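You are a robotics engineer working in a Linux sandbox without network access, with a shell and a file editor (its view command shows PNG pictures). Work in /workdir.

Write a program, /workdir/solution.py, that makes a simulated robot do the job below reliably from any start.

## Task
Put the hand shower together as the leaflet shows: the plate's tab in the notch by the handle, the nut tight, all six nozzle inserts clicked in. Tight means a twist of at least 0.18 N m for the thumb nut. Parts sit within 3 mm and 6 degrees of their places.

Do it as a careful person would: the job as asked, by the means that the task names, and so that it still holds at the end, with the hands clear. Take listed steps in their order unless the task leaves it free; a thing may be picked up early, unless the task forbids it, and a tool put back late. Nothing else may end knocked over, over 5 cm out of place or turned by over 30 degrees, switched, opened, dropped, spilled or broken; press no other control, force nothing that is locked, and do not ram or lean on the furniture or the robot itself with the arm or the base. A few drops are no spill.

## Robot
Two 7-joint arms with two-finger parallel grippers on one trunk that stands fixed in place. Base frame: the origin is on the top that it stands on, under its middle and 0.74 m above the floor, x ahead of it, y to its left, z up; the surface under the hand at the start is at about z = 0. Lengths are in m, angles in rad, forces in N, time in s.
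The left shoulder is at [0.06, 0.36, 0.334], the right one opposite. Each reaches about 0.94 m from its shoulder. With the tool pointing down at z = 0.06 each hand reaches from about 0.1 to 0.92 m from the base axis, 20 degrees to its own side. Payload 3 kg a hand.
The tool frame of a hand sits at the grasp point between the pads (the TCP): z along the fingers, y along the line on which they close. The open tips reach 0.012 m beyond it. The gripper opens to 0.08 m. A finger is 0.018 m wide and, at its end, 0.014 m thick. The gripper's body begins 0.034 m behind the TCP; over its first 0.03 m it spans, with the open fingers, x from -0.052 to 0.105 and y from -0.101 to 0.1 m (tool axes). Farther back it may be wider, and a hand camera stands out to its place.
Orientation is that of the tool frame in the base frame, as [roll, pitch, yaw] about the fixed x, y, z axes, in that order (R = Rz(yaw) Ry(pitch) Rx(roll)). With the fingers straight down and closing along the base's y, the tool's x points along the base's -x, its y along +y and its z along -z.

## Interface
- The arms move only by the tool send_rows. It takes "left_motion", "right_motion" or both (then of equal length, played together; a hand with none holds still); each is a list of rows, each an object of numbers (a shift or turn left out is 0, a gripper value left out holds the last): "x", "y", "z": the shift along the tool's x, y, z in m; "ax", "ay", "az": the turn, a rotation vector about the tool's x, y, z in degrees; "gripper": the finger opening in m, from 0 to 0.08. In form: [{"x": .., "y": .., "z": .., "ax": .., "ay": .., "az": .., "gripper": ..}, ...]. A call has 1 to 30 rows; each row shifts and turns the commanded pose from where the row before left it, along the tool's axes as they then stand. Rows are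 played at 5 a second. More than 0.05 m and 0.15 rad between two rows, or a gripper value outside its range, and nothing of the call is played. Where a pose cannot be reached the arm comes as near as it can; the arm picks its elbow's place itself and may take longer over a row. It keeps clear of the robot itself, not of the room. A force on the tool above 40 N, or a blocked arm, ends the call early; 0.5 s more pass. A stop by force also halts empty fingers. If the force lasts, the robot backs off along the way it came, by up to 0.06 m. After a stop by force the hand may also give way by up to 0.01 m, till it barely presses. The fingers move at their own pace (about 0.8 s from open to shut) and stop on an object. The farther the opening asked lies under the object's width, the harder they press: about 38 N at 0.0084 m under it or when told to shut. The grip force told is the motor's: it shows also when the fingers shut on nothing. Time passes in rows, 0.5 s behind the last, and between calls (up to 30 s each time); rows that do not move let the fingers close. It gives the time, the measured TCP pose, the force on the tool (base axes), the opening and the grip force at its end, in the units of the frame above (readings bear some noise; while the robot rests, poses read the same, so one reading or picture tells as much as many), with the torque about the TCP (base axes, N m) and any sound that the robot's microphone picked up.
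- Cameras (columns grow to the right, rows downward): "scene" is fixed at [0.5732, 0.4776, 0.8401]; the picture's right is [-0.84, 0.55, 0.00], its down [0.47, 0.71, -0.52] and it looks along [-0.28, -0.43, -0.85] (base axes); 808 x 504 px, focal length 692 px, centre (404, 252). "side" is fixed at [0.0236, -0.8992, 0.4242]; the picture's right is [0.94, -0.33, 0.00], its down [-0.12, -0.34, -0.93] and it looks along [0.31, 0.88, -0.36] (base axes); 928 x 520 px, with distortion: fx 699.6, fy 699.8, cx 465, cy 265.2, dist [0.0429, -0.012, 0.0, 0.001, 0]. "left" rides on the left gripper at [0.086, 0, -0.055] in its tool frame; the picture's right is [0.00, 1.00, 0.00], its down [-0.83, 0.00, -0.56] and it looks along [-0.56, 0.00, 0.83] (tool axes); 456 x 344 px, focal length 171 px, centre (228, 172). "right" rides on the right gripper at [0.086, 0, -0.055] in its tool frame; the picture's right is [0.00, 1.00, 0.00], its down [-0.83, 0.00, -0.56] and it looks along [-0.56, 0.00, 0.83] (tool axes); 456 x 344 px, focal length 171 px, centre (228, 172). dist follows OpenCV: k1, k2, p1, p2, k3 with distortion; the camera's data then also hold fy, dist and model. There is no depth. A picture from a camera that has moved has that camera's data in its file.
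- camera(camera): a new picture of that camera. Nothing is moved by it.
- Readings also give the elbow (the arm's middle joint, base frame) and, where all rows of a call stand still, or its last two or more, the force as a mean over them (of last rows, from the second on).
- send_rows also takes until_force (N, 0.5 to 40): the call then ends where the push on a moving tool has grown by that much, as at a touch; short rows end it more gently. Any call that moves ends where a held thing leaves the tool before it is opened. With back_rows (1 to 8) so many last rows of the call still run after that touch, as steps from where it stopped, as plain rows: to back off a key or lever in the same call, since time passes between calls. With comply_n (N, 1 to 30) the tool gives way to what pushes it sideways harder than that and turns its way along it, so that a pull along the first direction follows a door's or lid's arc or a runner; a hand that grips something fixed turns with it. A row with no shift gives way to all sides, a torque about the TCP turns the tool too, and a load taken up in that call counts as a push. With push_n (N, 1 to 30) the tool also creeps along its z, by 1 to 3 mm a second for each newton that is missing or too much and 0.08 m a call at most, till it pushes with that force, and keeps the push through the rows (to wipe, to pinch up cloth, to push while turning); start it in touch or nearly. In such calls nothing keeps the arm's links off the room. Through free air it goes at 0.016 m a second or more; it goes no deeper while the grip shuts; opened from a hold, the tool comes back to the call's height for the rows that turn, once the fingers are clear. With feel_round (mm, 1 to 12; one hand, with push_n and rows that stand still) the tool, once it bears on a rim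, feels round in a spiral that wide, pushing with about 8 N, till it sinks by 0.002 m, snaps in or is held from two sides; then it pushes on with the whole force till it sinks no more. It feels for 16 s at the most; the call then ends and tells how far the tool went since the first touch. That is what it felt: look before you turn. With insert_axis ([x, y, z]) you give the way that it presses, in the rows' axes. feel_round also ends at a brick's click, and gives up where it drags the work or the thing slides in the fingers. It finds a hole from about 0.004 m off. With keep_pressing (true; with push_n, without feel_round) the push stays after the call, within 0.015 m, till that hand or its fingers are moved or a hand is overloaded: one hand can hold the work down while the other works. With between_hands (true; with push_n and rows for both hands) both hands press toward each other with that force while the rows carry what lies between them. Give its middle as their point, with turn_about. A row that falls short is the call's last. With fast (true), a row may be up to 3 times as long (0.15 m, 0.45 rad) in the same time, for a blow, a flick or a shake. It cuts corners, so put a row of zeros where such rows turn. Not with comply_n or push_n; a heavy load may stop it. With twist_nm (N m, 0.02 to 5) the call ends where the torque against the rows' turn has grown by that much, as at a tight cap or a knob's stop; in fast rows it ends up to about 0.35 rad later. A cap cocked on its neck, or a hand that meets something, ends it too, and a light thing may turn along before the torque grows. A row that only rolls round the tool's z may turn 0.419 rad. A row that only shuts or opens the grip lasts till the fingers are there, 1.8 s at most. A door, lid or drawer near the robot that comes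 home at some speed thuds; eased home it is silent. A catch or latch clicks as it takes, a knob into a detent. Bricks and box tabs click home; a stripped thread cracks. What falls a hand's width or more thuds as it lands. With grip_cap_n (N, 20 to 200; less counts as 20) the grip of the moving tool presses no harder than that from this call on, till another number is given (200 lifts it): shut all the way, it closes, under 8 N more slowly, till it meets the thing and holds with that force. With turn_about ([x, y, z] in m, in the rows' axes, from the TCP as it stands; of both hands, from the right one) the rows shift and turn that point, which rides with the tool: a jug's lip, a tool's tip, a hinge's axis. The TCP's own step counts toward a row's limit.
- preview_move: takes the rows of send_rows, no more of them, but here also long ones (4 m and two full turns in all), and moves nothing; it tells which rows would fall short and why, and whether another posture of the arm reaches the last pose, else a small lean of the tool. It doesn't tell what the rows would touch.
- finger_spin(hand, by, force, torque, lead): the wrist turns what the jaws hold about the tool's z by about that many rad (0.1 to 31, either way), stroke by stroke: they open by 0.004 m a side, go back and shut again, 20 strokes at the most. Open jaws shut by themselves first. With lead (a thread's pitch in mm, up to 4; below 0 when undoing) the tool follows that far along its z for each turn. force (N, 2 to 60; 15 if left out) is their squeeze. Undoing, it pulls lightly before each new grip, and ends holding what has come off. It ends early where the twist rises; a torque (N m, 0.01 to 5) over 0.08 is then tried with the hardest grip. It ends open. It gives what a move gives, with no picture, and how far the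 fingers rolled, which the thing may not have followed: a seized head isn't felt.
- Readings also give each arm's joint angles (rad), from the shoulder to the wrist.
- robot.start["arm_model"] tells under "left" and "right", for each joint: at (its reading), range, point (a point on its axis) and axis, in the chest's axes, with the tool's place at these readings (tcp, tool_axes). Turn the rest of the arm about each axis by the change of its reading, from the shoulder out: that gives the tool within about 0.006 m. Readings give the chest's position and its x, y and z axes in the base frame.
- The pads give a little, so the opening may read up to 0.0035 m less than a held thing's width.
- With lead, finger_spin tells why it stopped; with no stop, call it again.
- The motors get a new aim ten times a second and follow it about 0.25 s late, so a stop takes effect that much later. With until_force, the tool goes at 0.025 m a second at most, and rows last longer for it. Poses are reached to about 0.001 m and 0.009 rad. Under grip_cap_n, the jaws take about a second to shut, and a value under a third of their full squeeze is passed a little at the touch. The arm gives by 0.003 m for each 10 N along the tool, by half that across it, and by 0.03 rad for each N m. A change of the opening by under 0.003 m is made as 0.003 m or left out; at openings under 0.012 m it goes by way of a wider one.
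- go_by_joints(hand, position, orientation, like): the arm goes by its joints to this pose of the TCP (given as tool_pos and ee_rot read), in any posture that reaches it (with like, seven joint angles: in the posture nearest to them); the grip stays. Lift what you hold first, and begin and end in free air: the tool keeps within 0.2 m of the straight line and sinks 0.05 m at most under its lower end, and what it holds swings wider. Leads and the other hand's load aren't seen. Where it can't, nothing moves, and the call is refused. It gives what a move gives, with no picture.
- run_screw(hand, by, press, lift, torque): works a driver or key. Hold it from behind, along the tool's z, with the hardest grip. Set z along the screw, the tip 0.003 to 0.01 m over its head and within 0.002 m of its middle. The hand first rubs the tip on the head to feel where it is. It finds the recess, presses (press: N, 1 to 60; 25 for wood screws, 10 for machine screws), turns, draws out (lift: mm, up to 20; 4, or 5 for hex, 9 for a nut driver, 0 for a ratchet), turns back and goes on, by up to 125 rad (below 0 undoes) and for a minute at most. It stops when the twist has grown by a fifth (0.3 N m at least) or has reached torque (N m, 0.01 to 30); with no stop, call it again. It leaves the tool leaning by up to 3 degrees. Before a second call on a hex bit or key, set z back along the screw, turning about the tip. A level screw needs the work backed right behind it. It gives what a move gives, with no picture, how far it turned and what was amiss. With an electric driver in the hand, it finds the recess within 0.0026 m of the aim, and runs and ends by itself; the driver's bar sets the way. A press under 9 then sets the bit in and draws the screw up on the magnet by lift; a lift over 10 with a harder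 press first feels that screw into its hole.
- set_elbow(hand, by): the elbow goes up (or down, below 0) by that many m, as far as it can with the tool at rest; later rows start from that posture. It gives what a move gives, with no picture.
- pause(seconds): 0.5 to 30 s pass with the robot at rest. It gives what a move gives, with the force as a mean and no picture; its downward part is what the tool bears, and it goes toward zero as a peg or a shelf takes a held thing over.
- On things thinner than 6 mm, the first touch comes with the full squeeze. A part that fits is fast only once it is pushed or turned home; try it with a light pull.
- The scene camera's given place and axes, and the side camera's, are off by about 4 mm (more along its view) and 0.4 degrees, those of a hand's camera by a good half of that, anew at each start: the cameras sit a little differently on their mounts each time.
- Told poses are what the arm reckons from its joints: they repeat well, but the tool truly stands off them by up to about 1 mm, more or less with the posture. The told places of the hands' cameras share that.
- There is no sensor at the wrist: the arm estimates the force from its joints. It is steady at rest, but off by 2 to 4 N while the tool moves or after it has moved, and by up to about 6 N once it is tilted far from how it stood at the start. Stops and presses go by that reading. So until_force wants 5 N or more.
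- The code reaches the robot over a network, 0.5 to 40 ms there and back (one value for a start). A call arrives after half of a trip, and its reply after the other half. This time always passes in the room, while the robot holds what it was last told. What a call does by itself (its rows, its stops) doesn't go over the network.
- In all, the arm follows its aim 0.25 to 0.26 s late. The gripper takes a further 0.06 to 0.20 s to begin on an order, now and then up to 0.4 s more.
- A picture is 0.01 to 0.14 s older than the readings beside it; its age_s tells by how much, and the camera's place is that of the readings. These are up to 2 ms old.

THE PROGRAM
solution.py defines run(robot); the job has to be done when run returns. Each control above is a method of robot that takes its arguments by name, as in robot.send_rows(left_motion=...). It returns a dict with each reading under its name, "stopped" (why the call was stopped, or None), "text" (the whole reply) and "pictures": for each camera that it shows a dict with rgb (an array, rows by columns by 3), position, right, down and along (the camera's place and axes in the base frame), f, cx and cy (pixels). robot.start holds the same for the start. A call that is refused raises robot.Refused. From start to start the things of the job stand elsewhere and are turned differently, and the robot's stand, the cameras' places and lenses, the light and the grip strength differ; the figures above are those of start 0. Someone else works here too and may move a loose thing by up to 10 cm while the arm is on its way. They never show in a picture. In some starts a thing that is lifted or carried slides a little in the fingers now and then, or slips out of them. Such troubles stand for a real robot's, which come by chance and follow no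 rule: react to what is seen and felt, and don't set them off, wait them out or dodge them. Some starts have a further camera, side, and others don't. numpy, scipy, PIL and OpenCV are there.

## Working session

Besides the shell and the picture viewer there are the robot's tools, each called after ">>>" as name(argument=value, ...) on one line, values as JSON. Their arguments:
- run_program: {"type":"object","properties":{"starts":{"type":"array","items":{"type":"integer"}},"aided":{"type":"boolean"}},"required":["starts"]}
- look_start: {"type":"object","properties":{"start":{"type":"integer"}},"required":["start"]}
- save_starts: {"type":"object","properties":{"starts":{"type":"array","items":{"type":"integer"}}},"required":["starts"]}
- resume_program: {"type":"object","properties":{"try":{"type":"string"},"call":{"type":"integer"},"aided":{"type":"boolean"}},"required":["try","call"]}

Start 0 reads:
t: 0.0
left_tool_pos: [0.6634, 0.0319, 0.2505]
left_ee_rot: [-3.142, 0.0, -3.142]
left_force: [0.0, 0.0, 0.0]
left_wrist_torque: [0.0, 0.0, 0.0]
left_width: 0.0801
left_finger_force: 0.1
left_joint angles: [0.473, 0.497, 0.03, 1.581, -0.016, 1.063, 0.508]
left_elbow: [0.2581, 0.2559, 0.572]
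right_tool_pos: [0.4522, -0.4867, 0.2867]
right_ee_rot: [-3.141, 0.0, 3.141]
right_force: [0.0, 0.0, 0.0]
right_wrist_torque: [0.0, 0.0, 0.0]
right_width: 0.0801
right_finger_force: 0.1
right_joint angles: [-0.337, -0.354, 0.024, 2.571, 0.01, 0.923, -0.319]
right_elbow: [0.0301, -0.3469, 0.659]
chest position: [-0.0001, 0.0, 0.334]
chest axes: [[1.0, 0.0, 0.0], [0.0, 1.0, 0.0], [0.0, 0.0, 1.0]]
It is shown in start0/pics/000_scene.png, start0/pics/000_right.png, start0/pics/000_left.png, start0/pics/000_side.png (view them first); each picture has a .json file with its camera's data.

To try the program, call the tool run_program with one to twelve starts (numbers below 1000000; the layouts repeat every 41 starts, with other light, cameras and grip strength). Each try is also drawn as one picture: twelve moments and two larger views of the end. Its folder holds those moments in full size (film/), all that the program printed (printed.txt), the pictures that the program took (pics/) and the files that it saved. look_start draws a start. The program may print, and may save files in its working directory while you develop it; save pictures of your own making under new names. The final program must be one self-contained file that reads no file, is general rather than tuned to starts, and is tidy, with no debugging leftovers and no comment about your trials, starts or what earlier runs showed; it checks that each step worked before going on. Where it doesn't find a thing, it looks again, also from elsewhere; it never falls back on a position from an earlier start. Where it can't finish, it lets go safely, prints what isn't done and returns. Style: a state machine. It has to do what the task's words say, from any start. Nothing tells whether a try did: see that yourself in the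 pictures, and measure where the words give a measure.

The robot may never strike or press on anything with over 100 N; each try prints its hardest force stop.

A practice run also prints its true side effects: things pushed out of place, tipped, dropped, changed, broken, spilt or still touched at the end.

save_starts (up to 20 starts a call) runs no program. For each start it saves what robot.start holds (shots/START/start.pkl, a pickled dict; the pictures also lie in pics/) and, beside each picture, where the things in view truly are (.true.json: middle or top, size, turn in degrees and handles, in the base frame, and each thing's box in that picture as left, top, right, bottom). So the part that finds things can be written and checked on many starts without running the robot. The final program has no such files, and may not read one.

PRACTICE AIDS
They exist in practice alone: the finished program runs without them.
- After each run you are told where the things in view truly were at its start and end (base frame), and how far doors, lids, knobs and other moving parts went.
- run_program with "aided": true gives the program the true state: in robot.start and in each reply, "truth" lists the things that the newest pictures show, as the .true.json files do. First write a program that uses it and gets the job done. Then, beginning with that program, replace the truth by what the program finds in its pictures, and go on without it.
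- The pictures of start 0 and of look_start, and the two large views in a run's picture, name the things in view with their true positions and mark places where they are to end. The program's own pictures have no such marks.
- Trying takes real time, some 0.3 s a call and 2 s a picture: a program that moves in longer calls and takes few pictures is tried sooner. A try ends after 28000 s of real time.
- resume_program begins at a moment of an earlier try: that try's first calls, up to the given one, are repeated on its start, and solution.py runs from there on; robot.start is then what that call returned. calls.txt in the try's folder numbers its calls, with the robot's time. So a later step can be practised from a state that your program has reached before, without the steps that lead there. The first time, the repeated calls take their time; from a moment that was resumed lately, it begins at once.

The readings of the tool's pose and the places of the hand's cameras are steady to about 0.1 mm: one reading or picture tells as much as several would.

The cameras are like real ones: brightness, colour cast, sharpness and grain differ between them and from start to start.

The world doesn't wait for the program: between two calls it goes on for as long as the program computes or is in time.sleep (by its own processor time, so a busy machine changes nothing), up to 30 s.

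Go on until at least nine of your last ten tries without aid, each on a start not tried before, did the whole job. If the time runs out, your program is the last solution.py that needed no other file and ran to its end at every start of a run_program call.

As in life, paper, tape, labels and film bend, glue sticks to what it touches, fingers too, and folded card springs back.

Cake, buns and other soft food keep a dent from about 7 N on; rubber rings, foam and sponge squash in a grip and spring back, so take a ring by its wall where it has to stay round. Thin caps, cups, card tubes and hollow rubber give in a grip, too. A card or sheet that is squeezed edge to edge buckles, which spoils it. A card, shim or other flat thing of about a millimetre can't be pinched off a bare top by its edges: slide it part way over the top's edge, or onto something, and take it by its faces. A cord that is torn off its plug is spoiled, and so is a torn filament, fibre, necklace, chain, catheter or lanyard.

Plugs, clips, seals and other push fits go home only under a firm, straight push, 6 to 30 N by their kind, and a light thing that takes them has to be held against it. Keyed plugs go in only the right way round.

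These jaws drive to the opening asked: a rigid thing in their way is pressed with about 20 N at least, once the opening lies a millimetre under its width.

```bash
cd /workdir; ls -laR . | head -60; cat start0/pics/*.json | head -150; nproc; free -g; python3 -V
```

```text
.:
total 16
drwxr-xr-x  4 agent agent 4096 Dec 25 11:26 .
drwxr-xr-x 22 root  root  4096 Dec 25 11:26 ..
drwxr-xr-x  2 agent agent 4096 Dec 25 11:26 pics
drwxr-xr-x  3 agent agent 4096 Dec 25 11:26 start0

./pics:
total 8
drwxr-xr-x 2 agent agent 4096 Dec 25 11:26 .
drwxr-xr-x 4 agent agent 4096 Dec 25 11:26 ..

./start0:
total 12
drwxr-xr-x 3 agent agent 4096 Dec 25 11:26 .
drwxr-xr-x 4 agent agent 4096 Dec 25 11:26 ..
drwxr-xr-x 2 agent agent 4096 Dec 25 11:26 pics

./start0/pics:
total 1632
drwxr-xr-x 2 agent agent   4096 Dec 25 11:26 .
drwxr-xr-x 3 agent agent   4096 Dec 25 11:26 ..
-rw-r--r-- 1 agent agent    191 Jan  1  1970 000_left.json
-rw-r--r-- 1 agent agent 212061 Jan  1  1970 000_left.png
-rw-r--r-- 1 agent agent    196 Jan  1  1970 000_right.json
-rw-r--r-- 1 agent agent 208771 Jan  1  1970 000_right.png
-rw-r--r-- 1 agent agent    197 Jan  1  1970 000_scene.json
-rw-r--r-- 1 agent agent 609665 Jan  1  1970 000_scene.png
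-rw-r--r-- 1 agent agent    270 Jan  1  1970 000_side.json
-rw-r--r-- 1 agent agent 612092 Jan  1  1970 000_side.png
{"position": [0.5781, 0.0318, 0.3049], "right": [-0.0007, 1.0, 0.0009], "down": [0.8266, 0.0, 0.5628], "along": [0.5627, 0.0011, -0.8266], "f": 171.3, "cx": 228.0, "cy": 172.0, "age_s": 0.03}{"position": [0.3663, -0.4869, 0.3413], "right": [-0.0005, 1.0, 0.0003], "down": [0.8261, 0.0003, 0.5635], "along": [0.5635, 0.0006, -0.8261], "f": 171.3, "cx": 228.0, "cy": 172.0, "age_s": 0.029}{"position": [0.5732, 0.4776, 0.8401], "right": [-0.8366, 0.5479, 0.0], "down": [0.468, 0.7147, -0.5198], "along": [-0.2848, -0.4348, -0.8543], "f": 692.4, "cx": 404.0, "cy": 252.0, "age_s": 0.074}{"position": [0.0236, -0.8992, 0.4242], "right": [0.9434, -0.3316, 0.0], "down": [-0.1205, -0.3427, -0.9317], "along": [0.3089, 0.879, -0.3633], "f": 699.6, "cx": 465.0, "cy": 265.2, "fy": 699.8, "dist": [0.0429, -0.012, 0.0, 0.001, 0], "model": "radial", "age_s": 0.08}2
               total        used        free      shared  buff/cache   available
Mem:               3           0           3           0           0           3
Swap:              0           0           0
Python 3.13.15
```

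View /workdir/start0/pics/000_scene.png

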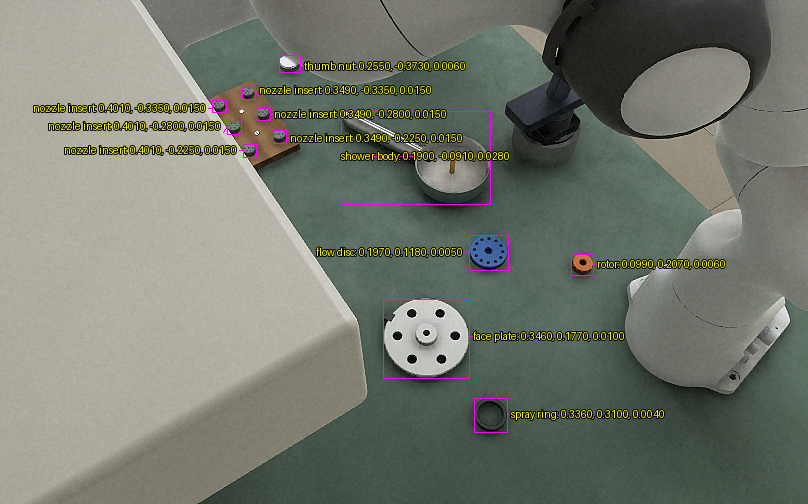

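View /workdir/start0/pics/000_right.png

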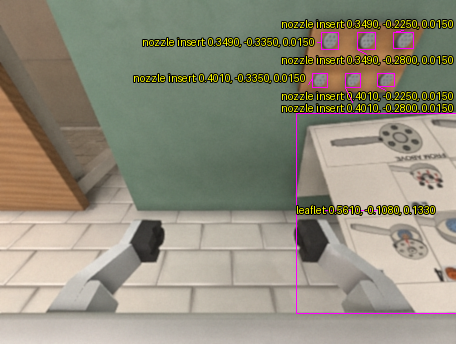

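View /workdir/start0/pics/000_left.png

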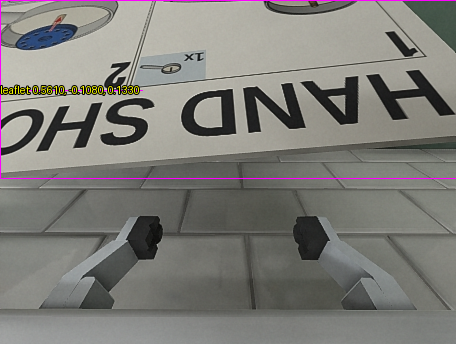

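View /workdir/start0/pics/000_side.png

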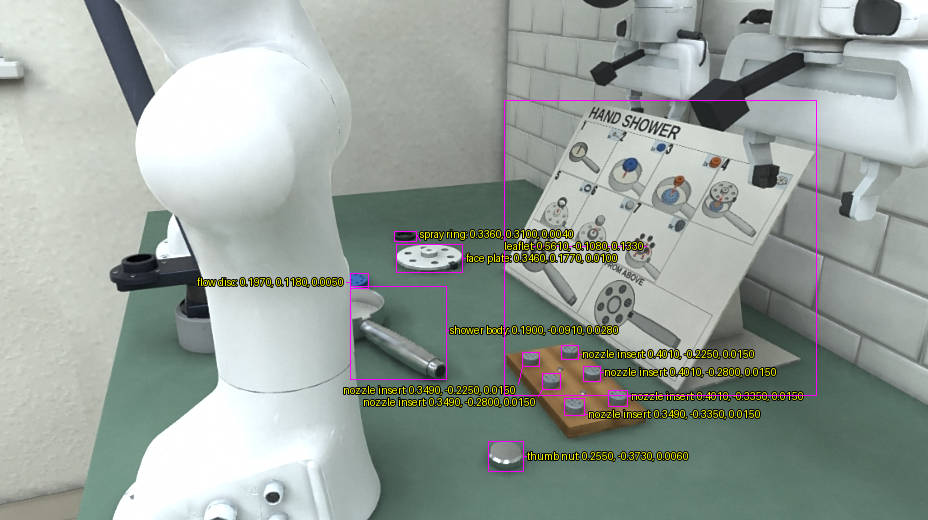

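>>> save_starts(starts=[0,1,2,3,4,5,6,7,8,9,10,11,12,13,14,15,16,17,18,19])

```text
shots/0: start.pkl, pics/000_scene.true.json, pics/000_right.true.json, pics/000_left.true.json, pics/000_side.true.json
shots/1: start.pkl, pics/000_scene.true.json, pics/000_right.true.json, pics/000_left.true.json, pics/000_side.true.json
shots/2: start.pkl, pics/000_scene.true.json, pics/000_right.true.json, pics/000_left.true.json, pics/000_side.true.json
shots/3: start.pkl, pics/000_scene.true.json, pics/000_right.true.json, pics/000_left.true.json, pics/000_side.true.json
shots/4: start.pkl, pics/000_scene.true.json, pics/000_right.true.json, pics/000_left.true.json, pics/000_side.true.json
shots/5: start.pkl, pics/000_scene.true.json, pics/000_right.true.json, pics/000_left.true.json, pics/000_side.true.json
shots/6: start.pkl, pics/000_scene.true.json, pics/000_right.true.json, pics/000_left.true.json, pics/000_side.true.json
shots/7: start.pkl, pics/000_scene.true.json, pics/000_right.true.json, pics/000_left.true.json, pics/000_side.true.json
shots/8: start.pkl, pics/000_scene.true.json, pics/000_right.true.json, pics/000_left.true.json, pics/000_side.true.json
shots/9: start.pkl, pics/000_scene.true.json, pics/000_right.true.json, pics/000_left.true.json, pics/000_side.true.json
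shots/10: start.pkl, pics/000_scene.true.json, pics/000_right.true.json, pics/000_left.true.json, pics/000_side.true.json
shots/11: start.pkl, pics/000_scene.true.json, pics/000_right.true.json, pics/000_left.true.json, pics/000_side.true.json
shots/12: start.pkl, pics/000_scene.true.json, pics/000_right.true.json, pics/000_left.true.json, pics/000_side.true.json
shots/13: start.pkl, pics/000_scene.true.json, pics/000_right.true.json, pics/000_left.true.json, pics/000_side.true.json
shots/14: start.pkl, pics/000_scene.true.json, pics/000_right.true.json, pics/000_left.true.json, pics/000_side.true.json
shots/15: start.pkl, pics/000_scene.true.json, pics/000_right.true.json, pics/000_left.true.json, pics/000_side.true.json
shots/16: start.pkl, pics/000_scene.true.json, pics/000_right.true.json, pics/000_left.true.json, pics/000_side.true.json
shots/17: start.pkl, pics/000_scene.true.json, pics/000_right.true.json, pics/000_left.true.json, pics/000_side.true.json
shots/18: start.pkl, pics/000_scene.true.json, pics/000_right.true.json, pics/000_left.true.json, pics/000_side.true.json
shots/19: start.pkl, pics/000_scene.true.json, pics/000_right.true.json, pics/000_left.true.json, pics/000_side.true.json
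```

>>> look_start(start=1)

```text
t: 0.0
left_tool_pos: [0.6145, -0.0737, 0.319]
left_ee_rot: [-3.142, 0.0, 3.14]
left_force: [0.0, 0.0, 0.0]
left_wrist_torque: [0.0, 0.0, 0.0]
left_width: 0.0801
left_finger_force: 0.0
left_joint angles: [0.604, 0.508, 0.077, 1.388, -0.04, 1.246, 0.684]
left_elbow: [0.2419, 0.2258, 0.5701]
right_tool_pos: [0.4656, -0.5155, 0.3489]
right_ee_rot: [3.141, 0.0, 3.14]
right_force: [0.0, 0.0, 0.0]
right_wrist_torque: [0.0, 0.0, 0.0]
right_width: 0.0801
right_finger_force: 0.1
right_joint angles: [-0.354, -0.356, -0.01, 2.403, -0.003, 1.094, -0.361]
right_elbow: [0.0289, -0.349, 0.6589]
chest position: [0.0, -0.0001, 0.3341]
chest axes: [[1.0, -0.0004, 0.0], [0.0004, 1.0, 0.0], [0.0, 0.0, 1.0]]
pictures: runs/002_start1/pics/000_scene.png, runs/002_start1/pics/000_right.png, runs/002_start1/pics/000_left.png, runs/002_start1/pics/000_side.png
```

>>> save_starts(starts=[20,21,22,23,24,25,26,27,28,29,30,31,32,33,34,35,36,37,38,39])

```text
shots/20: start.pkl, pics/000_scene.true.json, pics/000_right.true.json, pics/000_left.true.json, pics/000_side.true.json
shots/21: start.pkl, pics/000_scene.true.json, pics/000_right.true.json, pics/000_left.true.json, pics/000_side.true.json
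shots/22: start.pkl, pics/000_scene.true.json, pics/000_right.true.json, pics/000_left.true.json, pics/000_side.true.json
shots/23: start.pkl, pics/000_scene.true.json, pics/000_right.true.json, pics/000_left.true.json, pics/000_side.true.json
shots/24: start.pkl, pics/000_scene.true.json, pics/000_right.true.json, pics/000_left.true.json, pics/000_side.true.json
shots/25: start.pkl, pics/000_scene.true.json, pics/000_right.true.json, pics/000_left.true.json, pics/000_side.true.json
shots/26: start.pkl, pics/000_scene.true.json, pics/000_right.true.json, pics/000_left.true.json, pics/000_side.true.json
shots/27: start.pkl, pics/000_scene.true.json, pics/000_right.true.json, pics/000_left.true.json, pics/000_side.true.json
shots/28: start.pkl, pics/000_scene.true.json, pics/000_right.true.json, pics/000_left.true.json, pics/000_side.true.json
shots/29: start.pkl, pics/000_scene.true.json, pics/000_right.true.json, pics/000_left.true.json, pics/000_side.true.json
shots/30: start.pkl, pics/000_scene.true.json, pics/000_right.true.json, pics/000_left.true.json, pics/000_side.true.json
shots/31: start.pkl, pics/000_scene.true.json, pics/000_right.true.json, pics/000_left.true.json, pics/000_side.true.json
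shots/32: start.pkl, pics/000_scene.true.json, pics/000_right.true.json, pics/000_left.true.json, pics/000_side.true.json
shots/33: start.pkl, pics/000_scene.true.json, pics/000_right.true.json, pics/000_left.true.json, pics/000_side.true.json
shots/34: start.pkl, pics/000_scene.true.json, pics/000_right.true.json, pics/000_left.true.json, pics/000_side.true.json
shots/35: start.pkl, pics/000_scene.true.json, pics/000_right.true.json, pics/000_left.true.json, pics/000_side.true.json
shots/36: start.pkl, pics/000_scene.true.json, pics/000_right.true.json, pics/000_left.true.json, pics/000_side.true.json
shots/37: start.pkl, pics/000_scene.true.json, pics/000_right.true.json, pics/000_left.true.json, pics/000_side.true.json
shots/38: start.pkl, pics/000_scene.true.json, pics/000_right.true.json, pics/000_left.true.json, pics/000_side.true.json
shots/39: start.pkl, pics/000_scene.true.json, pics/000_right.true.json, pics/000_left.true.json, pics/000_side.true.json
```

>>> save_starts(starts=[40,41,42,43])

```text
shots/40: start.pkl, pics/000_scene.true.json, pics/000_right.true.json, pics/000_left.true.json, pics/000_side.true.json
shots/41: start.pkl, pics/000_scene.true.json, pics/000_right.true.json, pics/000_left.true.json, pics/000_side.true.json
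shots/42: start.pkl, pics/000_scene.true.json, pics/000_right.true.json, pics/000_left.true.json, pics/000_side.true.json
shots/43: start.pkl, pics/000_scene.true.json, pics/000_right.true.json, pics/000_left.true.json, pics/000_side.true.json
```

```bash
cd /workdir; ls -R shots/0 runs; cat shots/0/pics/000_scene.true.json; echo; cat shots/0/pics/000_side.true.json; python3 -c "
import pickle
d=pickle.load(open('shots/0/start.pkl','rb'))
for k,v in d.items():
    if k=='pictures':
        for c,p in v.items(): print(c,{a:(b if a!='rgb' else b.shape) for a,b in p.items()})
    else: print(k,repr(v))
"; pip list 2>/dev/null
```

```text
runs:
002_start1

runs/002_start1:
pics

runs/002_start1/pics:
000_left.json
000_left.png
000_right.json
000_right.png
000_scene.json
000_scene.png
000_side.json
000_side.png

shots/0:
pics
start.pkl

shots/0/pics:
000_left.json
000_left.png
000_left.true.json
000_right.json
000_right.png
000_right.true.json
000_scene.json
000_scene.png
000_scene.true.json
000_side.json
000_side.png
000_side.true.json
{"time_s": 0.0, "things": [{"name": "shower body", "centre": [0.19, -0.091, 0.028], "size": [0.258, 0.112, 0.056], "yaw": -67.0, "tilt": 0, "foot_top_z": [0.0, 0.057], "box": [341, 111, 490, 204]}, {"name": "flow disc", "centre": [0.197, 0.118, 0.005], "size": [0.054, 0.054, 0.009], "yaw": -68.0, "tilt": 0, "foot_top_z": [0.0, 0.009], "box": [469, 235, 508, 270]}, {"name": "rotor", "centre": [0.099, 0.207, 0.006], "size": [0.028, 0.028, 0.012], "yaw": -75.0, "tilt": 0, "foot_top_z": [0.0, 0.012], "box": [571, 254, 593, 275]}, {"name": "face plate", "centre": [0.346, 0.177, 0.01], "size": [0.119, 0.112, 0.019], "yaw": -63.0, "tilt": 0, "foot_top_z": [0.0, 0.019], "box": [383, 299, 469, 378]}, {"name": "spray ring", "centre": [0.336, 0.31, 0.004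], "size": [0.041, 0.041, 0.008], "yaw": -118.0, "tilt": 0, "foot_top_z": [0.0, 0.008], "box": [474, 398, 507, 432]}, {"name": "nozzle insert", "centre": [0.349, -0.225, 0.015], "size": [0.02, 0.02, 0.017], "yaw": -90.0, "tilt": 0, "foot_top_z": [0.006, 0.023], "box": [273, 130, 286, 143]}, {"name": "nozzle insert", "centre": [0.349, -0.28, 0.015], "size": [0.02, 0.02, 0.017], "yaw": -90.0, "tilt": 0, "foot_top_z": [0.006, 0.023], "box": [257, 108, 270, 120]}, {"name": "nozzle insert", "centre": [0.349, -0.335, 0.015], "size": [0.02, 0.02, 0.017], "yaw": -90.0, "tilt": 0, "foot_top_z": [0.006, 0.023], "box": [242, 87, 255, 99]}, {"name": "nozzle insert", "centre": [0.401, -0.225, 0.015], "size": [0.02, 0.02, 0.017], "yaw": -90.0, "tilt": 0, "foot_top_z": [0.006, 0.023], "box": [243, 144, 256, 157]}, {"name": "nozzle insert", "centre": [0.401, -0.28, 0.015], "size": [0.02, 0.02, 0.017], "yaw": -90.0, "tilt": 0, "foot_top_z": [0.006, 0.023], "box": [227, 121, 241, 134]}, {"name": "nozzle insert", "centre": [0.401, -0.335, 0.015], "size": [0.02, 0.02, 0.017], "yaw": -90.0, "tilt": 0, "foot_top_z": [0.006, 0.023], "box": [212, 100, 226, 112]}, {"name": "thumb nut", "centre": [0.255, -0.373, 0.006], "size": [0.034, 0.034, 0.012], "yaw": -75.0, "tilt": 0, "foot_top_z": [0.0, 0.012], "box": [279, 55, 300, 72]}, {"name": "leaflet", "centre": [0.561, -0.108, 0.133], "size": [0.42, 0.193, 0.265], "yaw": -85.0, "tilt": 0, "foot_top_z": [0.0, 0.265]}]}
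{"time_s": 0.0, "things": [{"name": "shower body", "centre": [0.19, -0.091, 0.028], "size": [0.258, 0.112, 0.056], "yaw": -67.0, "tilt": 0, "foot_top_z": [0.0, 0.057], "box": [350, 286, 446, 379]}, {"name": "flow disc", "centre": [0.197, 0.118, 0.005], "size": [0.054, 0.054, 0.009], "yaw": -68.0, "tilt": 0, "foot_top_z": [0.0, 0.009], "box": [350, 273, 368, 288]}, {"name": "rotor", "centre": [0.099, 0.207, 0.006], "size": [0.028, 0.028, 0.012], "yaw": -75.0, "tilt": 0, "foot_top_z": [0.0, 0.012]}, {"name": "face plate", "centre": [0.346, 0.177, 0.01], "size": [0.119, 0.112, 0.019], "yaw": -63.0, "tilt": 0, "foot_top_z": [0.0, 0.019], "box": [396, 244, 462, 272]}, {"name": "spray ring", "centre": [0.336, 0.31, 0.004], "size": [0.041, 0.041, 0.008], "yaw": -118.0, "tilt": 0, "foot_top_z": [0.0, 0.008], "box": [394, 231, 416, 241]}, {"name": "nozzle insert", "centre": [0.349, -0.225, 0.015], "size": [0.02, 0.02, 0.017], "yaw": -90.0, "tilt": 0, "foot_top_z": [0.006, 0.023], "box": [522, 352, 539, 366]}, {"name": "nozzle insert", "centre": [0.349, -0.28, 0.015], "size": [0.02, 0.02, 0.017], "yaw": -90.0, "tilt": 0, "foot_top_z": [0.006, 0.023], "box": [542, 373, 560, 389]}, {"name": "nozzle insert", "centre": [0.349, -0.335, 0.015], "size": [0.02, 0.02, 0.017], "yaw": -90.0, "tilt": 0, "foot_top_z": [0.006, 0.023], "box": [564, 398, 584, 415]}, {"name": "nozzle insert", "centre": [0.401, -0.225, 0.015], "size": [0.02, 0.02, 0.017], "yaw": -90.0, "tilt": 0, "foot_top_z": [0.006, 0.023], "box": [561, 345, 578, 359]}, {"name": "nozzle insert", "centre": [0.401, -0.28, 0.015], "size": [0.02, 0.02, 0.017], "yaw": -90.0, "tilt": 0, "foot_top_z": [0.006, 0.023], "box": [583, 366, 600, 381]}, {"name": "nozzle insert", "centre": [0.401, -0.335, 0.015], "size": [0.02, 0.02, 0.017], "yaw":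 -90.0, "tilt": 0, "foot_top_z": [0.006, 0.023], "box": [608, 390, 627, 406]}, {"name": "thumb nut", "centre": [0.255, -0.373, 0.006], "size": [0.034, 0.034, 0.012], "yaw": -75.0, "tilt": 0, "foot_top_z": [0.0, 0.012], "box": [488, 441, 523, 471]}, {"name": "leaflet", "centre": [0.561, -0.108, 0.133], "size": [0.42, 0.193, 0.265], "yaw": -85.0, "tilt": 0, "foot_top_z": [0.0, 0.265], "box": [504, 100, 816, 395]}]}stopped None
text 't: 0.0\nleft_tool_pos: [0.6634, 0.0319, 0.2505]\nleft_ee_rot: [-3.142, 0.0, -3.142]\nleft_force: [0.0, 0.0, 0.0]\nleft_wrist_torque: [0.0, 0.0, 0.0]\nleft_width: 0.0801\nleft_finger_force: 0.1\nleft_joint angles: [0.473, 0.497, 0.03, 1.581, -0.016, 1.063, 0.508]\nleft_elbow: [0.2581, 0.2559, 0.572]\nright_tool_pos: [0.4522, -0.4867, 0.2867]\nright_ee_rot: [-3.141, 0.0, 3.141]\nright_force: [0.0, 0.0, 0.0]\nright_wrist_torque: [0.0, 0.0, 0.0]\nright_width: 0.0801\nright_finger_force: 0.1\nright_joint angles: [-0.337, -0.354, 0.024, 2.571, 0.01, 0.923, -0.319]\nright_elbow: [0.0301, -0.3469, 0.659]\nchest position: [-0.0001, 0.0, 0.334]\nchest axes: [[1.0, 0.0, 0.0], [0.0, 1.0, 0.0], [0.0, 0.0, 1.0]]'
t 0.0
left_tool_pos [0.6634, 0.0319, 0.2505]
left_ee_rot [-3.142, 0.0, -3.142]
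left_force [0.0, 0.0, 0.0]
left_wrist_torque [0.0, 0.0, 0.0]
left_width 0.0801
left_finger_force 0.1
left_joint angles [0.473, 0.497, 0.03, 1.581, -0.016, 1.063, 0.508]
left_elbow [0.2581, 0.2559, 0.572]
right_tool_pos [0.4522, -0.4867, 0.2867]
right_ee_rot [-3.141, 0.0, 3.141]
right_force [0.0, 0.0, 0.0]
right_wrist_torque [0.0, 0.0, 0.0]
right_width 0.0801
right_finger_force 0.1
right_joint angles [-0.337, -0.354, 0.024, 2.571, 0.01, 0.923, -0.319]
right_elbow [0.0301, -0.3469, 0.659]
chest position [-0.0001, 0.0, 0.334]
chest axes [[1.0, 0.0, 0.0], [0.0, 1.0, 0.0], [0.0, 0.0, 1.0]]
scene {'position': array([0.5732, 0.4776, 0.8401]), 'right': array([-0.8366,  0.5479,  0.    ]), 'down': array([ 0.468 ,  0.7147, -0.5198]), 'along': array([-0.2848, -0.4348, -0.8543]), 'f': 692.4, 'cx': 404.0, 'cy': 252.0, 'age_s': 0.074, 'rgb': (504, 808, 3)}
right {'position': array([ 0.3663, -0.4869,  0.3413]), 'right': array([-5.e-04,  1.e+00,  3.e-04]), 'down': array([8.261e-01, 3.000e-04, 5.635e-01]), 'along': array([ 5.635e-01,  6.000e-04, -8.261e-01]), 'f': 171.3, 'cx': 228.0, 'cy': 172.0, 'age_s': 0.029, 'rgb': (344, 456, 3)}
left {'position': array([0.5781, 0.0318, 0.3049]), 'right': array([-7.e-04,  1.e+00,  9.e-04]), 'down': array([0.8266, 0.    , 0.5628]), 'along': array([ 0.5627,  0.0011, -0.8266]), 'f': 171.3, 'cx': 228.0, 'cy': 172.0, 'age_s': 0.03, 'rgb': (344, 456, 3)}
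side {'position': array([ 0.0236, -0.8992,  0.4242]), 'right': array([ 0.9434, -0.3316,  0.    ]), 'down': array([-0.1205, -0.3427, -0.9317]), 'along': array([ 0.3089,  0.879 , -0.3633]), 'f': 699.6, 'cx': 465.0, 'cy': 265.2, 'fy': 699.8, 'dist': array([ 0.0429, -0.012 ,  0.    ,  0.001 ,  0.    ]), 'model': 'radial', 'age_s': 0.08, 'rgb': (520, 928, 3)}
arm_model {'left': {'at': [0.47333, 0.49724, 0.02985, 1.58214, -0.01606, 1.06238, 0.50737], 'range': [[-2.86234, 2.86234], [-1.72788, 1.72788], [-2.86234, 2.86234], [0.10472, 3.03687], [-2.86234, 2.86234], [-0.57596, 3.12414], [-3.64774, 2.07694]], 'point': [[0.06, 0.36, 0.0], [0.06, 0.36, 0.0], [0.1942, 0.2913, 0.2778], [0.2576, 0.256, 0.2384], [0.5865, 0.0747, 0.1236], [0.5865, 0.0747, 0.1236], [0.6634, 0.0319, 0.0166]], 'axis': [[0.0, 0.0, -1.0], [0.4559, 0.89, 0.0], [-0.4246, 0.2175, -0.8789], [0.479, 0.8777, -0.0142], [-0.7635, 0.4245, 0.4868], [0.4859, 0.874, -0.0001], [0.0001, 0.0001, 1.0]], 'slides': [False, False, False, False, False, False, False], 'tcp': [0.6634, 0.0319, -0.0834], 'tool_axes': [[-1.0, 0.0, 0.0001], [0.0, 1.0, -0.0001], [-0.0001, -0.0001, -1.0]]}, 'right': {'at': [-0.33615, -0.3543, 0.02391, 2.57104, 0.00995, 0.92398, -0.31992], 'range': [[-2.86234, 2.86234], [-1.72788, 1.72788], [-2.86234, 2.86234], [0.10472, 3.03687], [-2.86234, 2.86234], [-0.57596, 3.12414], [-3.64774, 2.07694]], 'point': [[0.06, -0.36, 0.0], [0.06, -0.36, 0.0], [-0.0435, -0.3238, 0.2964], [0.0302, -0.3475, 0.325], [0.3686, -0.4587, 0.1597], [0.3686, -0.4587, 0.1597], [0.4522, -0.4865, 0.0528]], 'axis': [[0.0, 0.0, 1.0], [0.3299, 0.944, 0.0], [-0.3276, 0.1145, 0.9379], [0.3086, 0.9511, -0.0083], [0.7579, -0.2512, -0.602], [0.3144, 0.9493, -0.0003], [0.0006, -0.0005, -1.0]], 'slides': [False, False, False, False, False, False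, False], 'tcp': [0.4523, -0.4865, -0.0472], 'tool_axes': [[-1.0, -0.0001, -0.0006], [-0.0001, 1.0, -0.0005], [0.0006, -0.0005, -1.0]]}}
```

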